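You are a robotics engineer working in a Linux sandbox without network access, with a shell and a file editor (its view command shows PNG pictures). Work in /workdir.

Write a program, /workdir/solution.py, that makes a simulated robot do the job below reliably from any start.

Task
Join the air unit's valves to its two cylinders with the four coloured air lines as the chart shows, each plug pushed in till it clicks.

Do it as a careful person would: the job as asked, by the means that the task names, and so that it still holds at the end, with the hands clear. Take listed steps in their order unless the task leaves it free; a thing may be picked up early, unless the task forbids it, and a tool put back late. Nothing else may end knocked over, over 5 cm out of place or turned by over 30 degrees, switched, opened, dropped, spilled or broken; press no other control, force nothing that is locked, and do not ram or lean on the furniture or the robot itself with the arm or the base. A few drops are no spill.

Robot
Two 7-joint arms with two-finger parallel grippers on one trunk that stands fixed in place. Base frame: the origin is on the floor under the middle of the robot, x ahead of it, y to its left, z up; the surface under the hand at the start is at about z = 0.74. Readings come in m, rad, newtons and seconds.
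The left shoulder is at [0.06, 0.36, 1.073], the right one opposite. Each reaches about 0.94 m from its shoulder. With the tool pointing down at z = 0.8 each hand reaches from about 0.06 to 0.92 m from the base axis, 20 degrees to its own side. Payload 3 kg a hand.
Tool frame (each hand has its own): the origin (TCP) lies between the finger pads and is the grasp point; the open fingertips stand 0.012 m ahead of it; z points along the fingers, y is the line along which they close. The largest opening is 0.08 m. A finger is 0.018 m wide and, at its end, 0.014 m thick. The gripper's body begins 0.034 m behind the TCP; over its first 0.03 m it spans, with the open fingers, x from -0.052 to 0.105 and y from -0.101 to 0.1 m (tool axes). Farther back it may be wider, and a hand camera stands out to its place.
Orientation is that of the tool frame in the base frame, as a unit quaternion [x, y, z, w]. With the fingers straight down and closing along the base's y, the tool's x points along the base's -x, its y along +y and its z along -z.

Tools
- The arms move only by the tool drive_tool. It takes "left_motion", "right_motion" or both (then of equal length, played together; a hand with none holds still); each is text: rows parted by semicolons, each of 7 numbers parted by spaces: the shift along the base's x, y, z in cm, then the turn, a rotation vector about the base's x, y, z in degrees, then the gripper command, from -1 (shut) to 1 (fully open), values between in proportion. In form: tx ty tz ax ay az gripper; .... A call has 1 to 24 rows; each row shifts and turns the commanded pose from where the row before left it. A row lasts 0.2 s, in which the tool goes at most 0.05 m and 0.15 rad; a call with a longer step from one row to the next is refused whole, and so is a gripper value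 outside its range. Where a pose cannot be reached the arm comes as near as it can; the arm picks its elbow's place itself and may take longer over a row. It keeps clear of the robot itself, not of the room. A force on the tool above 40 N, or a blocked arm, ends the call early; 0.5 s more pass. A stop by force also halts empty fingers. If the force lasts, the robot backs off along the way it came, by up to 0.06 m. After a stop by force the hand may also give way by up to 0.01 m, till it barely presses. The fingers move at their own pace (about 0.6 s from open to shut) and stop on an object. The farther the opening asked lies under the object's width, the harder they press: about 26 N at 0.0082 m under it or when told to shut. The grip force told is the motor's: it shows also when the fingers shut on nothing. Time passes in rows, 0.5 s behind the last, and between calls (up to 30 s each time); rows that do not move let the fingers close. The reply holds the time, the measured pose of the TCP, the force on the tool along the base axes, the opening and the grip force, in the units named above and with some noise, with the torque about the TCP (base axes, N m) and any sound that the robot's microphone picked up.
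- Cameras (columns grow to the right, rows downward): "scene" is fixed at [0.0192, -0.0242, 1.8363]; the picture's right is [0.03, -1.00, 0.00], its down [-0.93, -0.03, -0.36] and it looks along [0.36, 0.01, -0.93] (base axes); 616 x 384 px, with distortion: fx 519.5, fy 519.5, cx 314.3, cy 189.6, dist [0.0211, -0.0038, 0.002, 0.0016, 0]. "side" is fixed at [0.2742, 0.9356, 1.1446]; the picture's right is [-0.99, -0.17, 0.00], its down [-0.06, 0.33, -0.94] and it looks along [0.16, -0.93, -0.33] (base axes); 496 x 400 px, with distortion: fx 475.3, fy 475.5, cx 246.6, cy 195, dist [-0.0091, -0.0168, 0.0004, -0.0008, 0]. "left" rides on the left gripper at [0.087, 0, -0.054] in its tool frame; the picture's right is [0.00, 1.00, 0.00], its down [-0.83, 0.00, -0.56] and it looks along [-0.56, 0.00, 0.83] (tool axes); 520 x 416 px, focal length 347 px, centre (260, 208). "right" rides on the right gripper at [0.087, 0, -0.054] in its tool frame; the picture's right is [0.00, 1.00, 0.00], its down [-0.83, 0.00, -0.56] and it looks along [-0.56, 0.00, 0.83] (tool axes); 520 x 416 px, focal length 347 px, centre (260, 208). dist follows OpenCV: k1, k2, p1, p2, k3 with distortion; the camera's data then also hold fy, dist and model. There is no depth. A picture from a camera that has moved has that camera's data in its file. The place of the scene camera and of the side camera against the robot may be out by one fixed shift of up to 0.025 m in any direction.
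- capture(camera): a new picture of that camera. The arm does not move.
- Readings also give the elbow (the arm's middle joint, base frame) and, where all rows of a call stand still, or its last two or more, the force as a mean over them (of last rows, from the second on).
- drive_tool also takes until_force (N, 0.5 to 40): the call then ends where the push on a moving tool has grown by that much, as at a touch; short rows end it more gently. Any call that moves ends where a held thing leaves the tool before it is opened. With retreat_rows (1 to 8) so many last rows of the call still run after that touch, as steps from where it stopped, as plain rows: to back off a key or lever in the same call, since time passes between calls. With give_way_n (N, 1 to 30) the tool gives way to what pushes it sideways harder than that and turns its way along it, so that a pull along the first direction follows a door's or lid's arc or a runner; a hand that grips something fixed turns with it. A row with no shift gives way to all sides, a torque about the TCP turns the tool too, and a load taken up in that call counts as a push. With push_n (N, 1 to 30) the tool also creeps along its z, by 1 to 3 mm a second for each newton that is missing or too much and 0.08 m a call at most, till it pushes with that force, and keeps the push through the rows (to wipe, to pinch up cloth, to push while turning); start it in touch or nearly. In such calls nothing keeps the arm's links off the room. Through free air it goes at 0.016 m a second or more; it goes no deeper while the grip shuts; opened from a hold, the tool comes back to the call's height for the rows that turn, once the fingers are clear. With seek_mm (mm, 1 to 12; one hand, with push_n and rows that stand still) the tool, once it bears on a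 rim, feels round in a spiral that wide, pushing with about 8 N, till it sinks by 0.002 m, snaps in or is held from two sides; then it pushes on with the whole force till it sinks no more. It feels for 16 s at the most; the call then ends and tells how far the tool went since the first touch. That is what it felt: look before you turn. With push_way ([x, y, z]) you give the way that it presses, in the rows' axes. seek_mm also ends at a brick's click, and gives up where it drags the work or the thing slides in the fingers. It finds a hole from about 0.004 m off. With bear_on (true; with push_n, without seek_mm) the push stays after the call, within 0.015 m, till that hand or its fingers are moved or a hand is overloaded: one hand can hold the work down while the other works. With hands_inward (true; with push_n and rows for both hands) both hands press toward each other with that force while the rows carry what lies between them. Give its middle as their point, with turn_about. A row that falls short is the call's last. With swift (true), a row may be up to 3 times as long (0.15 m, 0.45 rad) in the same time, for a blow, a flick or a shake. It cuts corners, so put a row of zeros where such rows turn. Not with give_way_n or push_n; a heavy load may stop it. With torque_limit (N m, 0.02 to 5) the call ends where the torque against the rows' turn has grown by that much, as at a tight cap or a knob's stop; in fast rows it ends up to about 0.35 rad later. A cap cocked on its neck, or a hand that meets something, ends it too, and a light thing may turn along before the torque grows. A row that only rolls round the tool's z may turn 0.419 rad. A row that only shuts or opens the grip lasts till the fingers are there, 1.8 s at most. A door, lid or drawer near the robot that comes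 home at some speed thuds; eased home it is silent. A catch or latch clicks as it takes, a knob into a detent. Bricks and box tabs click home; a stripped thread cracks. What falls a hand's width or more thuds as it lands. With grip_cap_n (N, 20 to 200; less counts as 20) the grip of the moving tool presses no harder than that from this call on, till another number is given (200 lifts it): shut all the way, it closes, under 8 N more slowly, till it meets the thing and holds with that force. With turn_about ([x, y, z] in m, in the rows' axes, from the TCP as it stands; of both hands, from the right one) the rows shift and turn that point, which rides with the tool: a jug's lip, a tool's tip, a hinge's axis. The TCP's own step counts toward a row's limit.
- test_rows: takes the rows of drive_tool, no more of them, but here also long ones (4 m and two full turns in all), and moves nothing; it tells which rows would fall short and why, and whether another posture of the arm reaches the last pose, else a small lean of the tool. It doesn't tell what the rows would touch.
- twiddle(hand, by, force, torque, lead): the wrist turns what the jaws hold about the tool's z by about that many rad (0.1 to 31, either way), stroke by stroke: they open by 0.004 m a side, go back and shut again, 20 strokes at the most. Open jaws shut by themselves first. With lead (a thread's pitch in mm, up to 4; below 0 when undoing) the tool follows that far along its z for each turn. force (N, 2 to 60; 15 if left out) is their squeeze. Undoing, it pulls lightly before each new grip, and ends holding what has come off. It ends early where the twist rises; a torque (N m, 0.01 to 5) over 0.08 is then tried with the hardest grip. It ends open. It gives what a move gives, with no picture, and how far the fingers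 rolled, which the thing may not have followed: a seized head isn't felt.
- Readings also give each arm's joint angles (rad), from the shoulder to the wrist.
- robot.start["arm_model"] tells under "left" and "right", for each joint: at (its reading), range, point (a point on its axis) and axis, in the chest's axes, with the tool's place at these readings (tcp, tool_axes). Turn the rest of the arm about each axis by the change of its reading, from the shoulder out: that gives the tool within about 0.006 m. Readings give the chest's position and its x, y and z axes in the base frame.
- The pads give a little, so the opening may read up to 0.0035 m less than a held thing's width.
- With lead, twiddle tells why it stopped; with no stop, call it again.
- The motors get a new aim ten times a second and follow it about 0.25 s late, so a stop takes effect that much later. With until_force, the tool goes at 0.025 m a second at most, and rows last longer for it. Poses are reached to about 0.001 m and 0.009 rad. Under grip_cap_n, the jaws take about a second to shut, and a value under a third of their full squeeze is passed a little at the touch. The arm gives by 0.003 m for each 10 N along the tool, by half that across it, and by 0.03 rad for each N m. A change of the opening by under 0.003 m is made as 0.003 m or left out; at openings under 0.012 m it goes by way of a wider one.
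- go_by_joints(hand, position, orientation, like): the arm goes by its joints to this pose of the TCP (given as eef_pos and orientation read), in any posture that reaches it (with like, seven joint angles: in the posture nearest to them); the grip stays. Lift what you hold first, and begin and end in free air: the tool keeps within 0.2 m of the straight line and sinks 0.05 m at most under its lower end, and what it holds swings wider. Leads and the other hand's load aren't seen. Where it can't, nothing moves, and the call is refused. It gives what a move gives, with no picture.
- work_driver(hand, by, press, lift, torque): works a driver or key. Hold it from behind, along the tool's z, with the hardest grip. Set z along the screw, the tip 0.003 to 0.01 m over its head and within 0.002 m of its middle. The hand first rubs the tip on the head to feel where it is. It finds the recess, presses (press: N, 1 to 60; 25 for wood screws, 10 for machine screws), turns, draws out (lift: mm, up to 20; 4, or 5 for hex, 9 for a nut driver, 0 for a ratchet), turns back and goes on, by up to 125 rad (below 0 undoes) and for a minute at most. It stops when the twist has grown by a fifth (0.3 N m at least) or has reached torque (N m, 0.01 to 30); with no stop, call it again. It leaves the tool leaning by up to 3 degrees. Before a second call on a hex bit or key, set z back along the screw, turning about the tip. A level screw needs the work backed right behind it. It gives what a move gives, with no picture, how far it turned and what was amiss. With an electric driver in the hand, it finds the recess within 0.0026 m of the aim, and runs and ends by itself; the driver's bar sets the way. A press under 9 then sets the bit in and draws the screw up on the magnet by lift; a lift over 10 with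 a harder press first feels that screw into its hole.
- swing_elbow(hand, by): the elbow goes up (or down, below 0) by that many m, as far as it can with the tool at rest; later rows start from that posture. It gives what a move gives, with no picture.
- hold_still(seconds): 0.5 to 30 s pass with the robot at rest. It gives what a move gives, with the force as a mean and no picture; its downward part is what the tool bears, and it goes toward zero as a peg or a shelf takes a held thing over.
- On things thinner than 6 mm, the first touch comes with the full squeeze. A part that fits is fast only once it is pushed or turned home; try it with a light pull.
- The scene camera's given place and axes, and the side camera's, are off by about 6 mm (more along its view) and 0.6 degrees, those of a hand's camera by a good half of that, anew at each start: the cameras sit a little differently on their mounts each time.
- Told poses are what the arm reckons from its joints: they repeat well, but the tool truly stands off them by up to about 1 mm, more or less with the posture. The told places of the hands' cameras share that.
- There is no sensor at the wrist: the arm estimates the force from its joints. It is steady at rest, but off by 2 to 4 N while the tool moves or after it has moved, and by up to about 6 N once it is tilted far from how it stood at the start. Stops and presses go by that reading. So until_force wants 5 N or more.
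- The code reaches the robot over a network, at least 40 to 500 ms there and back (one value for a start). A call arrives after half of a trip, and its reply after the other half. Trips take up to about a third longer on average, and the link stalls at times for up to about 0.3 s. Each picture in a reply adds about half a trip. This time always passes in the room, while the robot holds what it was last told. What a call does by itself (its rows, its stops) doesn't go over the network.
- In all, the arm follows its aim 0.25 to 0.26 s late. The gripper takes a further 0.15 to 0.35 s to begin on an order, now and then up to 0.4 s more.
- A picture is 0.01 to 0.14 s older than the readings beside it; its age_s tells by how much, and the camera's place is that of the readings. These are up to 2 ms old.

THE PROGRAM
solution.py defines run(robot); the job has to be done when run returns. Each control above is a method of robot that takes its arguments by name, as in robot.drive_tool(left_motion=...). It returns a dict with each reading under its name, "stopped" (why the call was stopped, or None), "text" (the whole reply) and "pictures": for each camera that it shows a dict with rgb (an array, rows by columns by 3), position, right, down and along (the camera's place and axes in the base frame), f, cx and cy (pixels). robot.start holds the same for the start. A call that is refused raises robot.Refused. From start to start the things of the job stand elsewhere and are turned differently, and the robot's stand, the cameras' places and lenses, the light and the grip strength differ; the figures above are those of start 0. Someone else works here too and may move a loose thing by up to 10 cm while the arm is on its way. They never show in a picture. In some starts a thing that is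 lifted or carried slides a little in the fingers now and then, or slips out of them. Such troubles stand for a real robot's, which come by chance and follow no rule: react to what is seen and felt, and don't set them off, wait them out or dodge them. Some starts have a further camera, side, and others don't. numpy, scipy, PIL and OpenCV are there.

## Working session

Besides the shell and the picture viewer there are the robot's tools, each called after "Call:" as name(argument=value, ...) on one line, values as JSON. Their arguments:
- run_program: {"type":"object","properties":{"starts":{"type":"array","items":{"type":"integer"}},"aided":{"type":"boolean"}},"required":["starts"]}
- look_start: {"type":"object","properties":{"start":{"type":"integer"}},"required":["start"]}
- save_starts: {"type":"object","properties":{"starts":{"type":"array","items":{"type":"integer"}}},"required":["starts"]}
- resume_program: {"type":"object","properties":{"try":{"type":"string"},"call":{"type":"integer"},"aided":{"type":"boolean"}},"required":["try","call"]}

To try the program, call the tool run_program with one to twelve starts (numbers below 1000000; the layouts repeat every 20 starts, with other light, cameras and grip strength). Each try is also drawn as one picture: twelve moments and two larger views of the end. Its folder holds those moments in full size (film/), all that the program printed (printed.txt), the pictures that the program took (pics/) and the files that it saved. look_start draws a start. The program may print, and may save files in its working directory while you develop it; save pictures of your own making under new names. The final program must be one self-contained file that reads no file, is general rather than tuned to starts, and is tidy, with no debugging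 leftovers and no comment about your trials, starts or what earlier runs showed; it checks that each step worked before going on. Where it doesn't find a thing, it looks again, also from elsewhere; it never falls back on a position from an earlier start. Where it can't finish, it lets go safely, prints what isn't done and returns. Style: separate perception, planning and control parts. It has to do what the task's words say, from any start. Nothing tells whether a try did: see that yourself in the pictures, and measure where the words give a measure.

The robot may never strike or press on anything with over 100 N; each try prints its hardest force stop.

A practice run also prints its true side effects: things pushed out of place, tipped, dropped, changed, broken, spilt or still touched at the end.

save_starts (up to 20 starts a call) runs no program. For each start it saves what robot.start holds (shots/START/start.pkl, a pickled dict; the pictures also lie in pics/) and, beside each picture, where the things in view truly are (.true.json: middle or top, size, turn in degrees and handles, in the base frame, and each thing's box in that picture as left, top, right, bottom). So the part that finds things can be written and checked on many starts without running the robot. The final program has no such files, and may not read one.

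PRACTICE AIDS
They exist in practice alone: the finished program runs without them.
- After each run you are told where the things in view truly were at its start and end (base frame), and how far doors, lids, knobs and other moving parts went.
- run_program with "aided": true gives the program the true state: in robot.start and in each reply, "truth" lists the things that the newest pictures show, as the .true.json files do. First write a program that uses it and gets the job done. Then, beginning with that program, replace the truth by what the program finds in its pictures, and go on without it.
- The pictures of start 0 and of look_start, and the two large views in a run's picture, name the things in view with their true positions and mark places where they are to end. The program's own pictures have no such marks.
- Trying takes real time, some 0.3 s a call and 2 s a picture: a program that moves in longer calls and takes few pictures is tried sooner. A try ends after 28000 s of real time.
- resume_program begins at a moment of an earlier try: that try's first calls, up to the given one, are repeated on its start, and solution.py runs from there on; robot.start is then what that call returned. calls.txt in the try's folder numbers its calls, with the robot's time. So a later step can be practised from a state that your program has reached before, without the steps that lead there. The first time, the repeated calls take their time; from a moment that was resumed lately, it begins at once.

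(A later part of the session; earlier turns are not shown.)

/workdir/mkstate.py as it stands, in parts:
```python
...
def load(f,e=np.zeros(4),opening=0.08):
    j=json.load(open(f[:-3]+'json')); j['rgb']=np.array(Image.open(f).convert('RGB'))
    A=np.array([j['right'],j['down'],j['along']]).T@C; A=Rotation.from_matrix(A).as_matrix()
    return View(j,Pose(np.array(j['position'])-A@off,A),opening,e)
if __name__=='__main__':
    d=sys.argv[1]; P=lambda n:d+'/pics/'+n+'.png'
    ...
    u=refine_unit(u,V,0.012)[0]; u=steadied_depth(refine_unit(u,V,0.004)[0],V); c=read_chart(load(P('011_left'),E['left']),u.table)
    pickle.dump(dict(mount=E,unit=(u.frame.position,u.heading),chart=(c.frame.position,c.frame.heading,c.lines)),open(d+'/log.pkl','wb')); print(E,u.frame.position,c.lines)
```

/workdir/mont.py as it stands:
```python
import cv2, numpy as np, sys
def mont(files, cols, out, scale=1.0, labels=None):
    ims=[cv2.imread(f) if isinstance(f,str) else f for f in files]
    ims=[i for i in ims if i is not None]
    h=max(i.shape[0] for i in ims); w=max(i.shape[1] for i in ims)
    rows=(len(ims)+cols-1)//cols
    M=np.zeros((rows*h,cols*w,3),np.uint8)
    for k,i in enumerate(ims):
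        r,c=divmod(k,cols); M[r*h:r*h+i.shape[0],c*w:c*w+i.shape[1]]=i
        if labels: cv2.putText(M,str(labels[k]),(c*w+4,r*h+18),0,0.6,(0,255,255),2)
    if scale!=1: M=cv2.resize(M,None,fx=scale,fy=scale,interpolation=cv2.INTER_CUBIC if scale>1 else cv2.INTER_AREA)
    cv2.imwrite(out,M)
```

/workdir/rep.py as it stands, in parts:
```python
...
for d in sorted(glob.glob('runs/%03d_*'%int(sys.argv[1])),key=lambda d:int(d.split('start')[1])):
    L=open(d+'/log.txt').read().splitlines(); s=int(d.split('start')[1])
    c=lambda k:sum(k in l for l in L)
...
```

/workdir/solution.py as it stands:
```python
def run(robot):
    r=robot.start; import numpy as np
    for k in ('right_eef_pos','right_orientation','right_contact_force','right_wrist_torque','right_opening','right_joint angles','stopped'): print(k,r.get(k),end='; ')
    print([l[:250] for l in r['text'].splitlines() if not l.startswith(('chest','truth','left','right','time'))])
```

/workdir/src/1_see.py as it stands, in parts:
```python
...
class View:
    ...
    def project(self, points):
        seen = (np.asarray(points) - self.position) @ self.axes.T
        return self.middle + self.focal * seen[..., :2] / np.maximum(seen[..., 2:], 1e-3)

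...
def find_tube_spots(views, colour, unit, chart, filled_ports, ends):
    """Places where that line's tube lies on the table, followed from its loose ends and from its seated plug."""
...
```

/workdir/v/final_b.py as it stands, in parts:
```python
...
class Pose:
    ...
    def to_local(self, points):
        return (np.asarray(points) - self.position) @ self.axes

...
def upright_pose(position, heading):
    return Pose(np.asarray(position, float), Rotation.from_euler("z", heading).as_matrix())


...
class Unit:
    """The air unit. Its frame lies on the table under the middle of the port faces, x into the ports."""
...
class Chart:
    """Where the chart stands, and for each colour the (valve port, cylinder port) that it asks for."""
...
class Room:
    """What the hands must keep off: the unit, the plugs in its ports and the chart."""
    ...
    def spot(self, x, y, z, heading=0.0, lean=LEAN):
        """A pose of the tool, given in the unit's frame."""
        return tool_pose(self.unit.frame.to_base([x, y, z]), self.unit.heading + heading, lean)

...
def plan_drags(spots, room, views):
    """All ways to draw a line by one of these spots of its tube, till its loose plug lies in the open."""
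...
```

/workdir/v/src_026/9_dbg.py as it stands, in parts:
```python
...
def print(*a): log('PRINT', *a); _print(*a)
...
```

Call:
resume_program(try="031_start12348", call=217)

```text
start 12348: the program ran to its end; ended at 485 s after 0 calls; force stops 0; side effects: au green tube is still touched; picture: runs/034_start12348/film.png
truly, at the start (base frame, m): blue air line middle [0.314, -0.205, 0.743]; blue tube plug middle [0.41, -0.222, 0.747], turned -113.0 degrees; blue tube plug middle [0.392, -0.262, 0.747], turned -113.0 degrees; red air line middle [0.498, 0.465, 0.743]; red tube plug middle [0.595, 0.479, 0.747], turned -95.0 degrees; red tube plug middle [0.591, 0.435, 0.747], turned -95.0 degrees; yellow air line middle [0.554, 0.358, 0.743]; yellow tube plug middle [0.652, 0.361, 0.747], turned -101.0 degrees; yellow tube plug middle [0.644, 0.318, 0.747], turned -101.0 degrees; green air line middle [0.406, -0.357, 0.743]; green tube plug middle [0.503, -0.369, 0.747], turned -110.0 degrees; green tube plug middle [0.487, -0.411, 0.747], turned -110.0 degrees; air line chart middle [0.771, -0.076, 0.875], turned -89.0 degrees
truly, at the end (base frame, m): blue air line middle [0.39, 0.131, 0.76]; blue tube plug middle [0.482, 0.168, 0.782], turned -90.0 degrees; blue tube plug middle [0.481, 0.097, 0.782], turned -91.0 degrees; red air line middle [0.397, 0.147, 0.765]; red tube plug middle [0.482, 0.236, 0.782], turned -90.0 degrees; red tube plug middle [0.481, 0.059, 0.782], turned -90.0 degrees; yellow air line middle [0.363, -0.014, 0.753]; yellow tube plug middle [0.481, 0.021, 0.782], turned -90.0 degrees; yellow tube plug middle [0.375, -0.141, 0.747], turned -165.0 degrees; green air line middle [0.394, -0.05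, 0.82]; green tube plug middle [0.481, -0.017, 0.782], turned -90.0 degrees; green tube plug middle [0.481, -0.088, 0.784], turned -92.0 degrees; air line chart middle [0.771, -0.076, 0.875], turned -89.0 degrees
right_eef_pos [0.3303, -0.1002, 0.8509]; right_orientation [0.187, 0.982, -0.002, 0.002]; right_contact_force [4.1, -1.3, -3.7]; right_wrist_torque [0.03, 0.12, -0.2]; right_opening 0.08; right_joint angles [0.4, -0.017, 0.37, 2.806, 0.003, 0.354, 1.143]; stopped stopped in row 8 (right hand): the force on the tool changed by as much as was asked; the commanded pose now lies on the row's line, as far along as the tool got; ["stopped in row 8 (right hand): the force on the tool changed by as much as was asked; the commanded pose now lies on the row's line, as far along as the tool got"]
```

Call:
resume_program(try="031_start12348", call=219)

```text
start 12348: the program ran to its end; ended at 487 s after 0 calls; force stops 0; side effects: au green tube is still touched; picture: runs/035_start12348/film.png
truly, at the start (base frame, m): blue air line middle [0.314, -0.205, 0.743]; blue tube plug middle [0.41, -0.222, 0.747], turned -113.0 degrees; blue tube plug middle [0.392, -0.262, 0.747], turned -113.0 degrees; red air line middle [0.498, 0.465, 0.743]; red tube plug middle [0.595, 0.479, 0.747], turned -95.0 degrees; red tube plug middle [0.591, 0.435, 0.747], turned -95.0 degrees; yellow air line middle [0.554, 0.358, 0.743]; yellow tube plug middle [0.652, 0.361, 0.747], turned -101.0 degrees; yellow tube plug middle [0.644, 0.318, 0.747], turned -101.0 degrees; green air line middle [0.406, -0.357, 0.743]; green tube plug middle [0.503, -0.369, 0.747], turned -110.0 degrees; green tube plug middle [0.487, -0.411, 0.747], turned -110.0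 degrees; air line chart middle [0.771, -0.076, 0.875], turned -89.0 degrees
truly, at the end (base frame, m): blue air line middle [0.39, 0.131, 0.76]; blue tube plug middle [0.482, 0.168, 0.782], turned -90.0 degrees; blue tube plug middle [0.481, 0.097, 0.782], turned -91.0 degrees; red air line middle [0.397, 0.147, 0.765]; red tube plug middle [0.482, 0.236, 0.782], turned -90.0 degrees; red tube plug middle [0.481, 0.059, 0.782], turned -90.0 degrees; yellow air line middle [0.363, -0.014, 0.753]; yellow tube plug middle [0.481, 0.021, 0.782], turned -90.0 degrees; yellow tube plug middle [0.375, -0.141, 0.747], turned -165.0 degrees; green air line middle [0.394, -0.05, 0.822]; green tube plug middle [0.481, -0.017, 0.783], turned -89.0 degrees; green tube plug middle [0.48, -0.087, 0.785], turned -92.0 degrees; air line chart middle [0.771, -0.076, 0.875], turned -89.0 degrees
right_eef_pos [0.3337, -0.1001, 0.8532]; right_orientation [0.126, 0.992, -0.005, -0.001]; right_contact_force [7.2, -2.1, -6.4]; right_wrist_torque [-0.11, 0.18, -0.27]; right_opening 0.08; right_joint angles [0.4, -0.019, 0.365, 2.794, 0.002, 0.372, 1.016]; stopped stopped in row 3 (right hand): the force on the tool changed by as much as was asked; the commanded pose now lies on the row's line, as far along as the tool got; ["stopped in row 3 (right hand): the force on the tool changed by as much as was asked; the commanded pose now lies on the row's line, as far along as the tool got"]
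```

Call:
resume_program(try="031_start12348", call=225)

```text
start 12348: the program ran to its end; ended at 493 s after 0 calls; force stops 0; side effects: au green tube is still touched; picture: runs/036_start12348/film.png
truly, at the start (base frame, m): blue air line middle [0.314, -0.205, 0.743]; blue tube plug middle [0.41, -0.222, 0.747], turned -113.0 degrees; blue tube plug middle [0.392, -0.262, 0.747], turned -113.0 degrees; red air line middle [0.498, 0.465, 0.743]; red tube plug middle [0.595, 0.479, 0.747], turned -95.0 degrees; red tube plug middle [0.591, 0.435, 0.747], turned -95.0 degrees; yellow air line middle [0.554, 0.358, 0.743]; yellow tube plug middle [0.652, 0.361, 0.747], turned -101.0 degrees; yellow tube plug middle [0.644, 0.318, 0.747], turned -101.0 degrees; green air line middle [0.406, -0.357, 0.743]; green tube plug middle [0.503, -0.369, 0.747], turned -110.0 degrees; green tube plug middle [0.487, -0.411, 0.747], turned -110.0 degrees; air line chart middle [0.771, -0.076, 0.875], turned -89.0 degrees
truly, at the end (base frame, m): blue air line middle [0.39, 0.131, 0.76]; blue tube plug middle [0.482, 0.168, 0.782], turned -90.0 degrees; blue tube plug middle [0.481, 0.097, 0.782], turned -91.0 degrees; red air line middle [0.397, 0.147, 0.765]; red tube plug middle [0.482, 0.236, 0.782], turned -90.0 degrees; red tube plug middle [0.481, 0.059, 0.782], turned -90.0 degrees; yellow air line middle [0.363, -0.014, 0.753]; yellow tube plug middle [0.481, 0.021, 0.782], turned -90.0 degrees; yellow tube plug middle [0.375, -0.141, 0.747], turned -165.0 degrees; green air line middle [0.39, -0.05, 0.825]; green tube plug middle [0.48, -0.018, 0.784], turned -87.0 degrees; green tube plug middle [0.479, -0.087, 0.786],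 turned -92.0 degrees; air line chart middle [0.771, -0.076, 0.875], turned -89.0 degrees
right_eef_pos [0.3328, -0.0996, 0.8538]; right_orientation [0.058, 0.998, -0.016, -0.006]; right_contact_force [17.3, -0.9, -11.2]; right_wrist_torque [-0.57, 0.11, -0.94]; right_opening 0.08; right_joint angles [0.401, -0.017, 0.365, 2.78, -0.017, 0.41, 0.899]; stopped None; []
```

Call:
resume_program(try="031_start12348", call=227)

```text
start 12348: the program ran to its end; ended at 496 s after 0 calls; force stops 1, the hardest at 50 N; side effects: none; picture: runs/037_start12348/film.png
truly, at the start (base frame, m): blue air line middle [0.314, -0.205, 0.743]; blue tube plug middle [0.41, -0.222, 0.747], turned -113.0 degrees; blue tube plug middle [0.392, -0.262, 0.747], turned -113.0 degrees; red air line middle [0.498, 0.465, 0.743]; red tube plug middle [0.595, 0.479, 0.747], turned -95.0 degrees; red tube plug middle [0.591, 0.435, 0.747], turned -95.0 degrees; yellow air line middle [0.554, 0.358, 0.743]; yellow tube plug middle [0.652, 0.361, 0.747], turned -101.0 degrees; yellow tube plug middle [0.644, 0.318, 0.747], turned -101.0 degrees; green air line middle [0.406, -0.357, 0.743]; green tube plug middle [0.503, -0.369, 0.747], turned -110.0 degrees; green tube plug middle [0.487, -0.411, 0.747], turned -110.0 degrees; air line chart middle [0.771, -0.076, 0.875], turned -89.0 degrees
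truly, at the end (base frame, m): blue air line middle [0.39, 0.131, 0.76]; blue tube plug middle [0.482, 0.168, 0.782], turned -90.0 degrees; blue tube plug middle [0.481, 0.097, 0.782], turned -91.0 degrees; red air line middle [0.397, 0.147, 0.765]; red tube plug middle [0.482, 0.236, 0.782], turned -90.0 degrees; red tube plug middle [0.481, 0.059, 0.782], turned -90.0 degrees; yellow air line middle [0.363, -0.014, 0.753]; yellow tube plug middle [0.481, 0.021, 0.782], turned -90.0 degrees; yellow tube plug middle [0.375, -0.141, 0.747], turned -165.0 degrees; green air line middle [0.325, -0.07, 0.764]; green tube plug middle [0.478, -0.018, 0.782], turned -89.0 degrees; green tube plug middle [0.231, -0.139, 0.68], turned 133.0 degrees
right_eef_pos [0.3418, -0.1342, 1.111]; right_orientation [0.059, 0.998, -0.016, -0.001]; right_contact_force [-1.0, -0.7, -1.4]; right_wrist_torque [0.1, 0.08, -0.17]; right_opening 0.08; right_joint angles [0.407, -0.62, 0.241, 2.536, 0.122, 1.234, 0.681]; stopped None; ['heard: pop', 'stops so far: 1, the hardest at 50 N']
```

```bash
cd /workdir && cp v/final_b.py solution.py && md5sum solution.py && grep -H clinging runs/*/log.txt | cut -c6-120; grep -c pinch runs/*/log.txt | grep -v ':0' | cut -c6- | sed 's/\/log.txt//' | tr '\n' ' '; echo; grep -h "pinch" runs/0{19,21,22,23}*/log.txt | awk '{print $NF}' | sort | uniq -c | tr '\n' ';'
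```

```text
bfc407e57bb9ec44a0cdab0f1461b9b9  solution.py
023_start26/log.txt:[357] clinging [ 4.6 -1.   0.7] [0.067 0.214 0.051]
014_start62:1 019_start111:3 021_start205:11 022_start220:1 023_start20:1 023_start21:1 023_start22:1 023_start26:2 023_start27:1 032_start12348:1 
      2 0.0;      3 0.0022;      1 0.0023;      1 0.0024;      1 0.0025;      1 0.0026;      4 0.003;      1 0.0032;      7 0.0033;
```

```bash
cd /workdir && cat > t34.py <<'E'
from mkstate import *
from mont import mont
d='runs/031_start12348'; L=pickle.load(open(d+'/log.pkl','rb')); unit=Unit(upright_pose(*L['unit'])); c=L['chart']; chart=Chart(upright_pose(c[0],c[1]),c[2])
def views_of(names): return [load(d+'/pics/'+n+'.png',L['mount'][n.split('_')[1]]) for n in names]
LATE=['322_left','323_right','325_left','326_right','328_left','329_right','331_left','332_right']
if __name__=='__main__':
    np.set_printoptions(precision=3,suppress=True)
    views=views_of(LATE); filled={0,1,2,3,4,5,7}
    spots=find_tube_spots(views,'green',unit,chart,filled,[])
    for s in spots: print(unit.frame.to_local(s.point),round(np.degrees(s.heading)),round(s.rest,3),views.index(s.view))
    for m in sorted(plan_drags(spots,Room(unit,chart,filled),views),key=lambda m:m.cost)[:6]: print(m.hand,unit.frame.to_local(m.start.position),unit.frame.to_local(m.end.position),round(m.spot.rest,3),round(m.cost,2))
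    ims=[]
    for v,n in zip(views,LATE):
        im=cv2.imread(d+'/pics/'+n+'.png')
        for s in spots: cv2.circle(im,tuple(int(round(a)) for a in v.project(s.point)),2,(255,0,255),1)
        ims.append(im)
    mont(ims,4,'v/m.png',0.85,LATE)
E
python3 t34.py
```

```text
[-0.123 -0.072  0.003] -172 0.216 5
[-0.137 -0.074  0.002] -170 0.202 5
[-0.151 -0.077  0.002] -162 0.188 5
[-0.164 -0.082  0.002] -160 0.174 5
[-0.177 -0.086  0.002] -160 0.16 5
[-0.19  -0.092  0.002] -148 0.146 5
[-0.2   -0.101  0.002] -134 0.132 5
[-0.21  -0.111  0.002] -126 0.118 5
[-0.217 -0.124  0.002] -122 0.104 5
right [-0.217 -0.124  0.013] [-0.15  -0.129  0.016] 0.104 2.21
right [-0.21  -0.111  0.013] [-0.139 -0.127  0.016] 0.118 2.43
left [-0.217 -0.124  0.013] [-0.15  -0.129  0.016] 0.104 2.47
right [-0.2   -0.101  0.013] [-0.13  -0.127  0.016] 0.132 2.66
left [-0.21  -0.111  0.013] [-0.139 -0.127  0.016] 0.118 2.69
right [-0.217 -0.124  0.013] [-0.15  -0.129  0.016] 0.104 2.73
```

View /workdir/v/m.png

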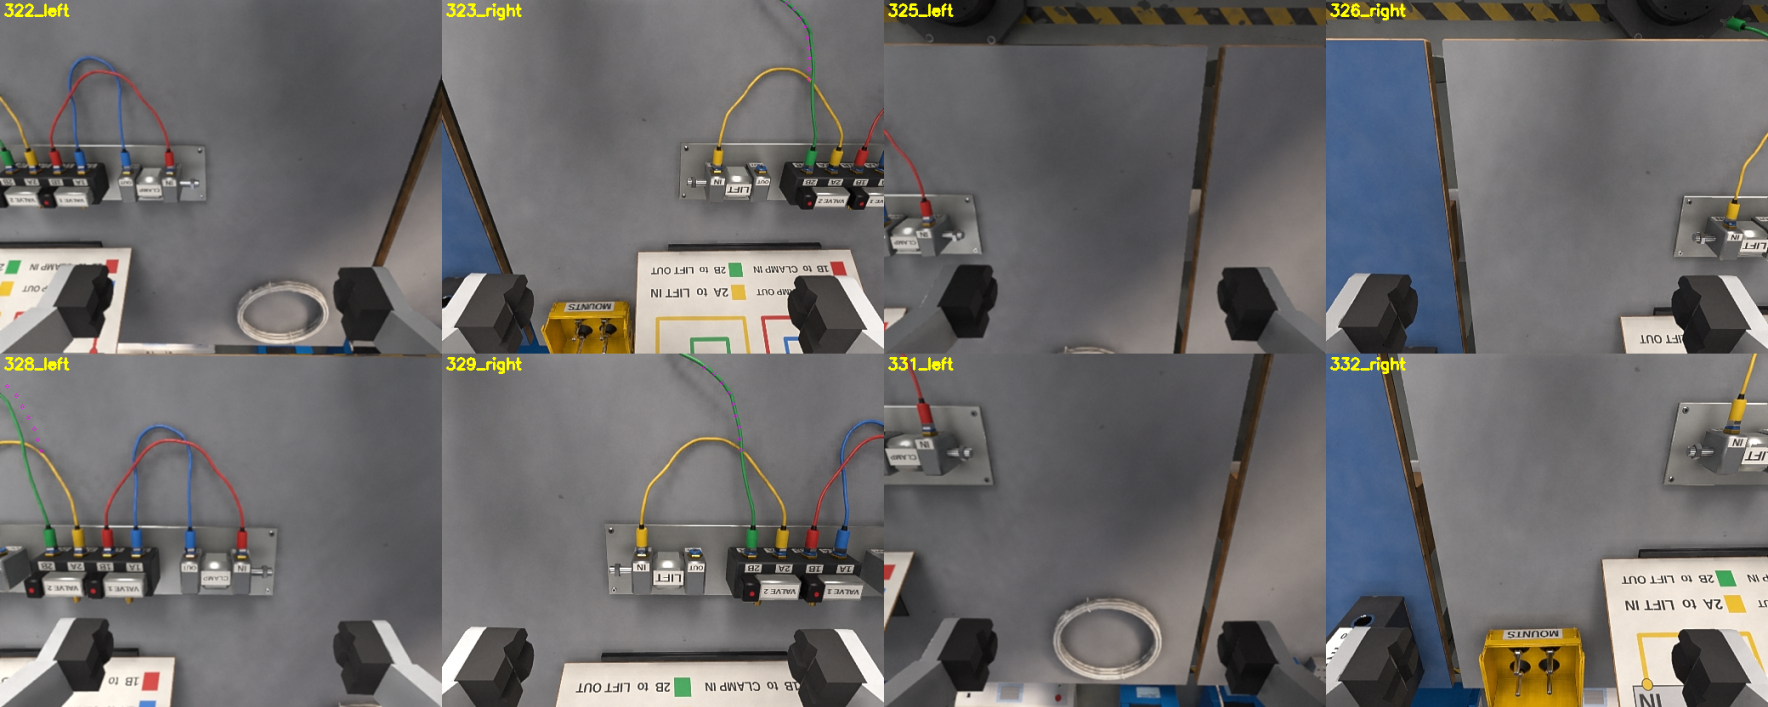

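```bash
cd /workdir; md5sum solution.py v/final_b.py; wc -l src/*; cat build.sh; cat src/0_head.py
```

```text
bfc407e57bb9ec44a0cdab0f1461b9b9  solution.py
bfc407e57bb9ec44a0cdab0f1461b9b9  v/final_b.py
  154 src/0_head.py
  517 src/1_see.py
  338 src/2_plan.py
  122 src/3_act.py
  354 src/4_job.py
   29 src/9_dbg.py
 1514 total
#!/bin/bash
# build.sh dbg | final
cd /workdir
if [ "$1" = final ]; then cat src/[0-4]_*.py | grep -v -E '^\s*log\(' > solution.py; else cat src/[0-4]_*.py src/9_dbg.py > solution.py; fi
python3 -m py_compile solution.py && wc -l solution.py
"""Joins the air unit's valves to its cylinders with the four coloured air lines, as the chart shows.

Perception finds the unit, the chart, the plugs and the tubes in the pictures of the hand cameras.
Planning picks the next plug, the hand, the grasp and the route. Control moves the arms and listens for clicks.
The job ties these together: it looks anew before each plug, and checks each grasp and each joint.

Lengths are in metres and angles in radians, in the base frame unless a name says otherwise.
"""
from collections import Counter
from dataclasses import dataclass, replace
from itertools import product

import cv2
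import numpy as np
from scipy.ndimage import map_coordinates, maximum_filter
from scipy.optimize import least_squares, minimize
from scipy.spatial.transform import Rotation

HANDS = ("left", "right")
SIDES = {"left": 1, "right": -1}
UP = np.array([0.0, 0.0, 1.0])
NOMINAL_TABLE = 0.74
HUES = {"red": 2.0, "yellow": 46.0, "green": 138.0, "blue": 213.0}

# The unit's ports from left to right, and their places along its front.
PORT_NAMES = ("CLAMP IN", "CLAMP OUT", "1A", "1B", "2A", "2B", "LIFT OUT", "LIFT IN")
PORT_OFFSETS = np.array([0.196, 0.128, 0.057, 0.019, -0.019, -0.057, -0.128, -0.196])
PORT_HEIGHT = 0.042
VALVE_PORTS = (2, 3, 4, 5)
TABLE_DEPTH = 0.235             # from the ports to the table's front edge

# The chart draws the same row of ports as coloured dots. Its sheet leans back; the outline is
# given from the point on the table under the middle of that row.
CHART_DOTS = 0.87 * PORT_OFFSETS
CHART_DOT_HEIGHT = 0.166
CHART_SHEET = np.array([[-0.09, -0.212, 0.0], [-0.09, 0.212, 0.0], [0.064, 0.212, 0.27], [0.064, -0.212, 0.27]])

# A plug's parts as (place along its axis, radius), counted from the middle of its coloured body.
PLUG_RADIUS, PLUG_TAIL, PLUG_SHOULDER = 0.007, -0.017, 0.017
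PLUG_SLEEVE = ((PLUG_TAIL, 0.0025), (-0.011, 0.0033))
PLUG_BODY = ((-0.011, 0.006), (-0.009, PLUG_RADIUS), (0.011, PLUG_RADIUS))
PLUG_NUT = ((0.011, 0.0073), (PLUG_SHOULDER, 0.0073))
TUBE_RADIUS = 0.002
TUBE_LENGTH = 0.29
TRACE_STEP = 0.007


def direction(heading, pitch=0.0):
    return np.array([np.cos(heading) * np.cos(pitch), np.sin(heading) * np.cos(pitch), np.sin(pitch)])


def wrapped(angle):
    return (angle + np.pi) % (2 * np.pi) - np.pi


def grid(*axes):
    return np.stack(np.meshgrid(*axes, indexing="ij"), axis=-1).reshape(-1, len(axes))


@dataclass(frozen=True)
class Pose:
    """A frame: its origin, and its axes as the columns of a matrix."""
    position: np.ndarray
    axes: np.ndarray

    def to_base(self, points):
        return self.position + np.asarray(points) @ self.axes.T

    def to_local(self, points):
        return (np.asarray(points) - self.position) @ self.axes

    def shifted(self, shift):
        return Pose(self.position + shift, self.axes)

    @property
    def heading(self):
        """The way the frame faces, taken from its y axis, which points to its left."""
        return np.arctan2(-self.axes[0, 1], self.axes[1, 1])

    @property
    def lean(self):
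        """Of a tool: how far its fingers are tipped forward."""
        return np.arcsin(self.axes[:, 2] @ direction(self.heading))


def upright_pose(position, heading):
    return Pose(np.asarray(position, float), Rotation.from_euler("z", heading).as_matrix())


def tool_pose(position, heading, lean=0.0):
    """Fingers down with the camera behind them; lean tips the fingers forward."""
    turn = Rotation.from_euler("ZY", [heading, -lean]).as_matrix()
    return Pose(np.asarray(position, float), turn @ np.diag([-1.0, 1.0, -1.0]))


@dataclass(frozen=True)
class Unit:
    """The air unit. Its frame lies on the table under the middle of the port faces, x into the ports."""
    frame: Pose

    @property
    def table(self):
        return self.frame.position[2]

    @property
    def heading(self):
        return self.frame.heading

    def port(self, index):
        return self.frame.to_base([0.0, PORT_OFFSETS[index], PORT_HEIGHT])


@dataclass(frozen=True)
class Chart:
    """Where the chart stands, and for each colour the (valve port, cylinder port) that it asks for."""
    frame: Pose
    lines: dict


@dataclass(frozen=True)
class Plug:
    """A plug: the middle of its coloured body, and the way its stem points."""
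    colour: str
    centre: np.ndarray
    heading: float
    pitch: float = 0.0

    @property
    def axis(self):
        return direction(self.heading, self.pitch)


@dataclass(frozen=True)
class LooseEnd:
    """A plug on the table, the view that shows it, and the tube as far as it could be followed.

    curl tells to which side of the plug the line bends, from 1 (left) to -1 (right).
    """
    plug: Plug
    view: "View"
    tube: np.ndarray
    curl: float


@dataclass(frozen=True)
class TubeSpot:
    """A place where a tube lies on the table. It runs on at that heading, for the length rest, to a loose plug."""
    colour: str
    point: np.ndarray
    heading: float
    rest: float
    view: "View"
```

```bash
cd /workdir; cat src/4_job.py
```

```text
# ======================================================================================
# The job
# ======================================================================================

class Job:
    MOST_ROUNDS = 40
    # Where the left hand looks from, the right one opposite: (x, y, height over the table, lean in degrees).
    # The unit is sought from places in the base frame; the others are given in the unit's frame.
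    UNIT_LOOKOUTS = ((0.33, 0.30, 0.36, 0), (0.40, 0.18, 0.36, 0), (0.28, 0.18, 0.40, -5), (0.48, 0.25, 0.38, 0))
    LINE_LOOKOUTS = ((-0.14, 0.28, 0.39, -4), (-0.14, 0.46, 0.36, -14), (-0.08, 0.17, 0.33, -16),
                     (0.02, 0.42, 0.36, -6))
    CHART_LOOKOUTS = ((-0.05, 0.0, 0.41, 22), (0.0, 0.06, 0.40, 16), (-0.1, -0.06, 0.38, 26), (-0.1, 0.05, 0.43, 20))
    PORT_LOOKOUT = (-0.01, 0.15, 0.19, 0)

    def __init__(self, robot):
        self.arms = Arms(robot)
        self.unit = self.chart = None
        self.views = []
        self.held = {}
        self.filled_ports, self.ajar_ports = set(), set()
        self.tries = Counter()

    @property
    def room(self):
        return Room(self.unit, self.chart, self.filled_ports)

    def open_lines(self):
        return {colour: ports for colour, ports in self.chart.lines.items() if not self.filled_ports >= set(ports)}

    def colour_at(self, port):
        return next(colour for colour, ports in self.chart.lines.items() if port in ports)

    def do(self):
        self.find_unit()
        self.measure_unit()
        self.read_chart()
        for _ in range(self.MOST_ROUNDS):
            try:
                if not self.take_a_step():
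                    break
            except Setback as setback:
                print(f"Setback: {setback}")
                self.recover()
        self.park()

    def take_a_step(self):
        """Does the next thing. Tells whether there may be more to do."""
        pressable = [port for port in sorted(self.ajar_ports) if self.tries["press", port] < 2]
        if pressable:
            self.press_again(pressable[0])
        elif self.open_lines():
            move = self.choose_move()
            if move is None:
                self.tries["search"] += 1
                return self.tries["search"] < 2
            self.tries[move.key] += 1
            (self.carry if isinstance(move, Carry) else self.drag)(move)
        else:
            self.inspect(self.look_with_both(*self.PORT_LOOKOUT))
            return bool(self.open_lines()) or any(self.tries["press", port] < 2 for port in self.ajar_ports)
        return True

    def choose_move(self):
        """The best move, or None; each try makes a move dearer. Tubes are dragged where plugs can't be taken."""
        ends, room, moves = self.find_lines(), self.room, []
        for colour in ends:
            carries = plan_carries(colour, ends, room)
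            moves += carries
            if not carries or sum(self.tries[key] for key in {carry.key for carry in carries}) >= 2:
                spots = find_tube_spots(self.views, colour, self.unit, self.chart, self.filled_ports, ends[colour])
                moves += [replace(drag, cost=drag.cost + 0.8 * self.tries[colour, "drag"])
                          for drag in plan_drags(spots, room, self.views)]
        log('moves', [(*m.key, round(float(m.cost), 1)) for m in sorted(moves, key=lambda m: m.cost + 0.6 * self.tries[m.key] ** 2)[:4]])
        return min(moves, key=lambda move: move.cost + 0.6 * self.tries[move.key] ** 2, default=None)

    def unfinished(self):
        """What is not done, in words."""
        if self.chart is None:
            return ["no line is joined"]
        return [f"the {self.colour_at(port)} plug is not {'fully ' * (port in self.ajar_ports)}in {name}"
                for port, name in enumerate(PORT_NAMES) if port not in self.filled_ports or port in self.ajar_ports]

    # ---- Getting about ----------------------------------------------------------------

    def travel(self, targets, **options):
        self.arms.go({hand: self.room.route(hand, self.arms.pose(hand), target) for hand, target in targets.items()},
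                     **options)

    def travel_alone(self, hand, target):
        """Takes this hand there while the other one goes out of its way."""
        other = HANDS[hand == "left"]
        self.travel({hand: target, other: self.room.parking(other)}, settle=1)

    def look_with_both(self, x, y, height, lean):
        lookouts = {hand: self.room.spot(x, y * SIDES[hand], height, lean=np.radians(lean)) for hand in HANDS}
        self.travel(lookouts, settle=1)
        return [self.arms.look(hand) for hand in HANDS]

    def park(self):
        """Takes both hands clear of the work; an arm that can't get there along a line goes by its joints."""
        for hand in sorted(HANDS, key=lambda hand: -SIDES[hand] * self.arms.pose(hand).position[1]):
            try:
                self.travel({hand: self.room.parking(hand)})
            except Setback:
                self.arms.follow({hand: [self.room.raised(self.arms.pose(hand), HANG_HEIGHT)]})
                self.arms.unwind(hand, self.room.parking(hand))

    def recover(self):
        """Frees the hands and looks at what is in the ports."""
        try:
            self.let_go()
            self.park()
            self.inspect(self.look_with_both(*self.PORT_LOOKOUT))
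        except Setback as setback:
            print(f"Setback: {setback}")

    # ---- Looking ----------------------------------------------------------------------

    def find_unit(self):
        arms = self.arms
        snapshots = {hand: [arms.snapshot(hand)] for hand in HANDS}
        for x, y, height, lean in self.UNIT_LOOKOUTS:
            arms.go({hand: [tool_pose([x, y * SIDES[hand], NOMINAL_TABLE + height], 0.0, np.radians(lean))]
                     for hand in HANDS}, settle=1)
            errors = {}
            for hand in HANDS:
                snapshots[hand].append(arms.snapshot(hand))
                errors[hand] = find_mount_error([View(*snapshot, np.zeros(4)) for snapshot in snapshots[hand]])
            arms.mount_error.update({hand: error for hand, error in errors.items() if error is not None})
            self.unit = find_unit([View(*snapshots[hand][-1], arms.mount_error[hand]) for hand in HANDS]) or self.unit
            if self.unit and all(error is not None for error in errors.values()):
                return
        if self.unit is None:
            raise Setback("the air unit was not found")

    def measure_unit(self):
        for x, y, height in ((-0.05, 0.15, 0.15), (-0.03, 0.17, 0.12), (-0.07, 0.16, 0.18)):
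            views = self.look_with_both(x, y, height, 0)
            unit, ports = refine_unit(self.unit, views, 0.012)
            unit, ports = refine_unit(unit, views, 0.004)
            log('unit', self.unit.frame.position.round(4), '->', unit.frame.position.round(4), round(np.degrees(unit.heading), 2), ports)
            if len(ports) >= 4:
                self.unit = steadied_depth(unit, views)
                return
        raise Setback("the unit's ports were not seen clearly")

    def read_chart(self):
        for hand, (x, y, height, lean) in product(HANDS, self.CHART_LOOKOUTS):
            self.travel_alone(hand, self.room.spot(x, y * SIDES[hand], height, lean=np.radians(lean)))
            self.chart = read_chart(self.arms.look(hand), self.unit.table)
            if self.chart:
                log('chart', self.unit.frame.to_local(self.chart.frame.position).round(3), round(np.degrees(self.chart.frame.heading)), self.chart.lines)
                return
        raise Setback("the chart could not be read")

    def find_lines(self):
        """The loose ends of each unfinished line."""
        self.views = []
        for lookout in self.LINE_LOOKOUTS:
            self.views += self.look_with_both(*lookout)
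            if lookout is self.LINE_LOOKOUTS[0]:
                for hand in HANDS:
                    self.arms.raise_elbow(hand)
            ends = {colour: find_loose_ends(self.views, colour, self.unit, self.chart, self.filled_ports)
                    for colour in self.open_lines()}
            log('ends', {c: [(*self.unit.frame.to_local(e.plug.centre)[:2].round(3).tolist(), round(np.degrees(e.plug.heading))) for e in E] for c, E in ends.items()})
            if all(len(ends[colour]) >= len(set(self.chart.lines[colour]) - self.filled_ports) for colour in ends):
                break
        return ends

    def inspect(self, views):
        """Notes the ports whose plugs these views show to be out again, or not quite home."""
        for port in sorted(self.filled_ports):
            gaps = [find_port_gap(view, self.unit, port, self.colour_at(port)) for view in views]
            gaps = [gap for gap in gaps if gap is not None]
            log('gap', port, np.round(np.array(gaps) * 1000, 1)) if any(v.shows([self.unit.port(port)])[0] for v in views) else 0
            if gaps and min(gaps) > (0.0025 if self.arms.pops else 0.004):
                self.ajar_ports.add(port)
            elif gaps:
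                self.ajar_ports.discard(port)
            elif any(find_port_hole(view, self.unit, port, 0.002) is not None for view in views):
                print(f"The plug has come out of {PORT_NAMES[port]}")
                self.filled_ports.remove(port)
                self.ajar_ports.discard(port)

    # ---- Handling one line ------------------------------------------------------------

    def carry(self, move):
        arms, hand, colour = self.arms, move.hand, move.end.plug.colour
        grasp = self.pick_up(move)
        if move.port is None or grasp.lean < 0:
            self.lay_down(hand, colour)
            return
        if move.landing:
            clear, touching, hanging, *onward = lifting_route(self.room, grasp.pose)
            arms.go({hand: [clear, touching]}, speed=0.15, steady=True)
            # A plug that leaves the table slowly does not swing.
            arms.go({hand: [hanging]}, speed=0.012)
            arms.go({hand: [*onward, move.landing[0]]}, speed=0.18, steady=True)
            arms.go({hand: move.landing[1:]}, speed=0.12, steady=True)
        self.plug_in(hand, grasp, move.port)

    def pick_up(self, move):
        """Finds the plug again from close above it and takes it. Returns the grasp."""
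        arms, hand, plug = self.arms, move.hand, move.end.plug
        grasp = plan_grasp(hand, plug, move.end.view, self.room, move.backward)
        arms.asked_opening[hand] = 0.04
        self.travel_alone(hand, tool_pose(grasp.pose.position + HOVER * UP, grasp.pose.heading, min(grasp.lean, LEAN)))
        view = arms.look(hand)
        near = [seen for seen in find_plugs(view, plug.colour, plug.centre[2], self.chart)
                if np.linalg.norm(seen.centre - plug.centre) < 0.015
                and abs(wrapped(seen.heading - plug.heading)) < 0.5]
        grasp = plan_grasp(hand, near[0], view, self.room, move.backward) if near else None
        if grasp is None:
            raise Setback(f"from close by, the {plug.colour} plug is not where it can be taken")
        log('grasp', plug.colour, 'moved', (1000 * (near[0].centre - plug.centre)[:2]).round(1), 'skew', round(np.degrees(wrapped(grasp.pose.heading - near[0].heading))), 'lean', round(np.degrees(grasp.lean)), 'open', round(grasp.opening, 3), 'cost', round(grasp.cost, 2), 'clear', round(self.room.clearance(grasp.pose, grasp.opening), 4))
        self.take(hand, grasp.pose, grasp.opening, plug.colour)
        self.check_grip(hand)
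        return grasp

    def take(self, hand, pose, opening, colour, leeway=0.003):
        """Comes down to that pose, slowly at the end, and shuts the fingers."""
        arms = self.arms
        arms.asked_opening[hand] = opening
        arms.go({hand: [pose.shifted(0.025 * UP)]}, speed=0.12, settle=2)
        if not arms.follow({hand: [pose.shifted(0.004 * UP)]}, speed=0.025, until_force=8):
            arms.follow({hand: [pose]}, speed=0.007, until_force=6)
        log('down', bool(arms.reading['stopped']), (1000 * (arms.pose(hand).position - pose.position)).round(1))
        if arms.pose(hand).position[2] > pose.position[2] + leeway:
            raise Setback(f"the hand met something on its way down to the {colour} line")
        self.held[hand] = colour
        arms.set_opening(hand, 0.0)

    def check_grip(self, hand):
        if not 0.01 < self.arms.opening(hand) < 0.015:
            raise Setback(f"the fingers are {self.arms.opening(hand):.4f} m apart, which is not a plug's width")

    def plug_in(self, hand, grasp, port):
        """Looks how the plug sits between the fingers, lines it up with the port and pushes it home."""
        arms, forward, colour = self.arms, direction(self.unit.heading), self.colour_at(port)
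        before_port = self.room.spot(-0.055, PORT_OFFSETS[port], 0.075, lean=grasp.lean)
        for _ in range(2):
            self.travel({hand: before_port}, speed=0.12, settle=1)
            self.check_grip(hand)
            plug = find_held_plug(arms.look(hand), held_plug(arms.pose(hand), grasp, colour))
            log('held', plug and ((1000 * (plug_frame(plug).to_local(arms.pose(hand).position) - grasp.grip)).round(1), round(float(np.degrees(plug.pitch)), 1)))
            seat = plug and seating_pose(self.room, port, arms.pose(hand), grasp, plug)
            if seat is None:
                raise Setback(f"the {colour} plug has slid between the fingers")
            arms.go({hand: [seat.shifted(-0.032 * forward), seat.shifted(-0.025 * forward)]}, speed=0.06, settle=2)
            if self.press(hand, seat):
                self.leave_in_port(hand, port)
                return
            arms.go({hand: [arms.pose(hand).shifted(-0.025 * forward)]}, speed=0.03)
        raise Setback(f"the {colour} plug did not click into {PORT_NAMES[port]}")

    def press(self, hand, seat):
        """Brings the held plug to a touch and pushes it on; on the rim it feels for the hole. Tells if it clicked."""
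        arms, forward, clicks = self.arms, direction(self.unit.heading), self.arms.clicks
        arms.follow({hand: [seat]}, speed=0.012, until_force=7)
        log('touch', (1000 * (arms.pose(hand).position - seat.position)).round(1), arms.clicks - clicks, bool(arms.reading['stopped']))
        for force, rim in ((22, 0.0125), (30, 0.009)):
            if arms.clicks == clicks:
                self.check_grip(hand)
                arms.push(hand, forward, force, seek=(seat.position - arms.pose(hand).position) @ forward > rim)
                log('pushed', force, (1000 * (arms.pose(hand).position - seat.position)).round(1), arms.clicks - clicks)
        return arms.clicks > clicks

    def leave_in_port(self, hand, port):
        self.filled_ports.add(port)
        self.tries = Counter({key: count for key, count in self.tries.items() if key[0] != self.colour_at(port)})
        self.release(hand)
        self.travel({hand: self.room.spot(-0.01, PORT_OFFSETS[port], 0.15, lean=0.0)}, settle=2)
        self.inspect([self.arms.look(hand)])

    def press_again(self, port):
        """Takes hold of a plug that stands out of its port and pushes it home."""
        self.tries["press", port] += 1
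        seat = self.room.spot(-PLUG_SHOULDER - 0.006, PORT_OFFSETS[port], PORT_HEIGHT + 0.005)
        hand = min(HANDS, key=lambda hand: strain(hand, seat))
        self.arms.asked_opening[hand] = 0.024
        self.travel_alone(hand, seat.shifted(0.05 * UP))
        self.take(hand, seat, 0.024, self.colour_at(port))
        self.check_grip(hand)
        self.arms.push(hand, direction(self.unit.heading), 30)
        self.leave_in_port(hand, port)

    def drag(self, move):
        arms, hand = self.arms, move.hand
        self.tries[move.spot.colour, "drag"] += 1
        arms.asked_opening[hand] = move.OPENING
        self.travel_alone(hand, move.start.shifted(0.06 * UP))
        self.take(hand, move.start, move.OPENING, move.spot.colour, leeway=0.006)
        log('pinch', move.spot.colour, self.unit.frame.to_local(move.start.position).round(3), round(np.degrees(move.start.heading)), self.unit.frame.to_local(move.end.position).round(3), round(np.degrees(move.end.heading)), 'rest', round(move.spot.rest, 3), 'opening', arms.opening(hand))
        if not 0.0005 < arms.opening(hand) < 0.005:
            raise Setback(f"the fingers are {arms.opening(hand):.4f} m apart, which is not a tube's width")
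        arms.follow({hand: dragging_route(self.room, hand, move.start, move.end)}, speed=0.025, until_force=7)
        self.release(hand)

    def lay_down(self, hand, colour):
        arms, room = self.arms, self.room
        heading = arms.pose(hand).heading - self.unit.heading
        x, y, _ = free_spot(room, hand, self.views, colour, arms.pose(hand).position, heading)
        spot = room.spot(x, y, PLUG_RADIUS + 0.011, heading, np.clip(arms.pose(hand).lean, BACK_LEAN, LEAN))
        self.travel({hand: spot.shifted(0.02 * UP)}, speed=0.12)
        arms.follow({hand: [spot]}, speed=0.02, until_force=6)
        self.release(hand)

    def release(self, hand):
        """Opens the fingers and lifts them clear. A tube that clings to one is shed by turning the hand."""
        arms = self.arms
        self.held.pop(hand, None)
        arms.set_opening(hand, 0.024)
        low = self.room.raised(arms.pose(hand), 0.115)
        arms.follow({hand: [self.room.raised(arms.pose(hand), 0.09)]}, until_force=8, speed=0.025)
        arms.set_opening(hand, arms.FULL_OPENING)
        for turn in np.radians([0, -80, 80, -130, 130]):
            turned = tool_pose(low.position, low.heading + turn, low.lean)
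            if turn and strain(hand, turned) == np.inf:
                continue
            if not arms.follow({hand: [turned, self.room.raised(turned, HANG_HEIGHT)]}, until_force=8, speed=0.025):
                return
            log('clinging', np.round(arms.reading[f'{hand}_contact_force'], 1), self.unit.frame.to_local(arms.pose(hand).position).round(3))
            arms.go({hand: [Pose(low.position, arms.pose(hand).axes)]}, speed=0.08)
        raise Setback(f"a tube still clings to the {hand} hand")

    def let_go(self):
        """Frees the hands: a plug that is off the table is laid down, unless it has clicked into a port."""
        arms = self.arms
        for hand, colour in list(self.held.items()):
            x, y, z = self.unit.frame.to_local(arms.pose(hand).position)
            port = int(np.argmin(np.abs(PORT_OFFSETS - y)))
            at_port = -0.04 < x < 0 and z < 0.06 and abs(PORT_OFFSETS[port] - y) < 0.01
            if arms.opening(hand) < 0.009 or z < 0.025 or (at_port and port in self.filled_ports):
                self.release(hand)
                continue
            if at_port:
                arms.follow({hand: [arms.pose(hand).shifted(-0.025 * direction(self.unit.heading))]}, speed=0.03)
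            try:
                self.lay_down(hand, colour)
            except Setback:
                height = arms.pose(hand).position[2] - self.unit.table
                arms.follow({hand: [arms.pose(hand).shifted((0.02 - height) * UP)]}, speed=0.02, until_force=6)
                self.release(hand)


def run(robot):
    job = Job(robot)
    try:
        job.do()
    except Setback as setback:
        print(f"Stopped: {setback}")
    unfinished = job.unfinished()
    print("Not done: " + "; ".join(unfinished) if unfinished else "All four lines are joined as the chart shows.")
```

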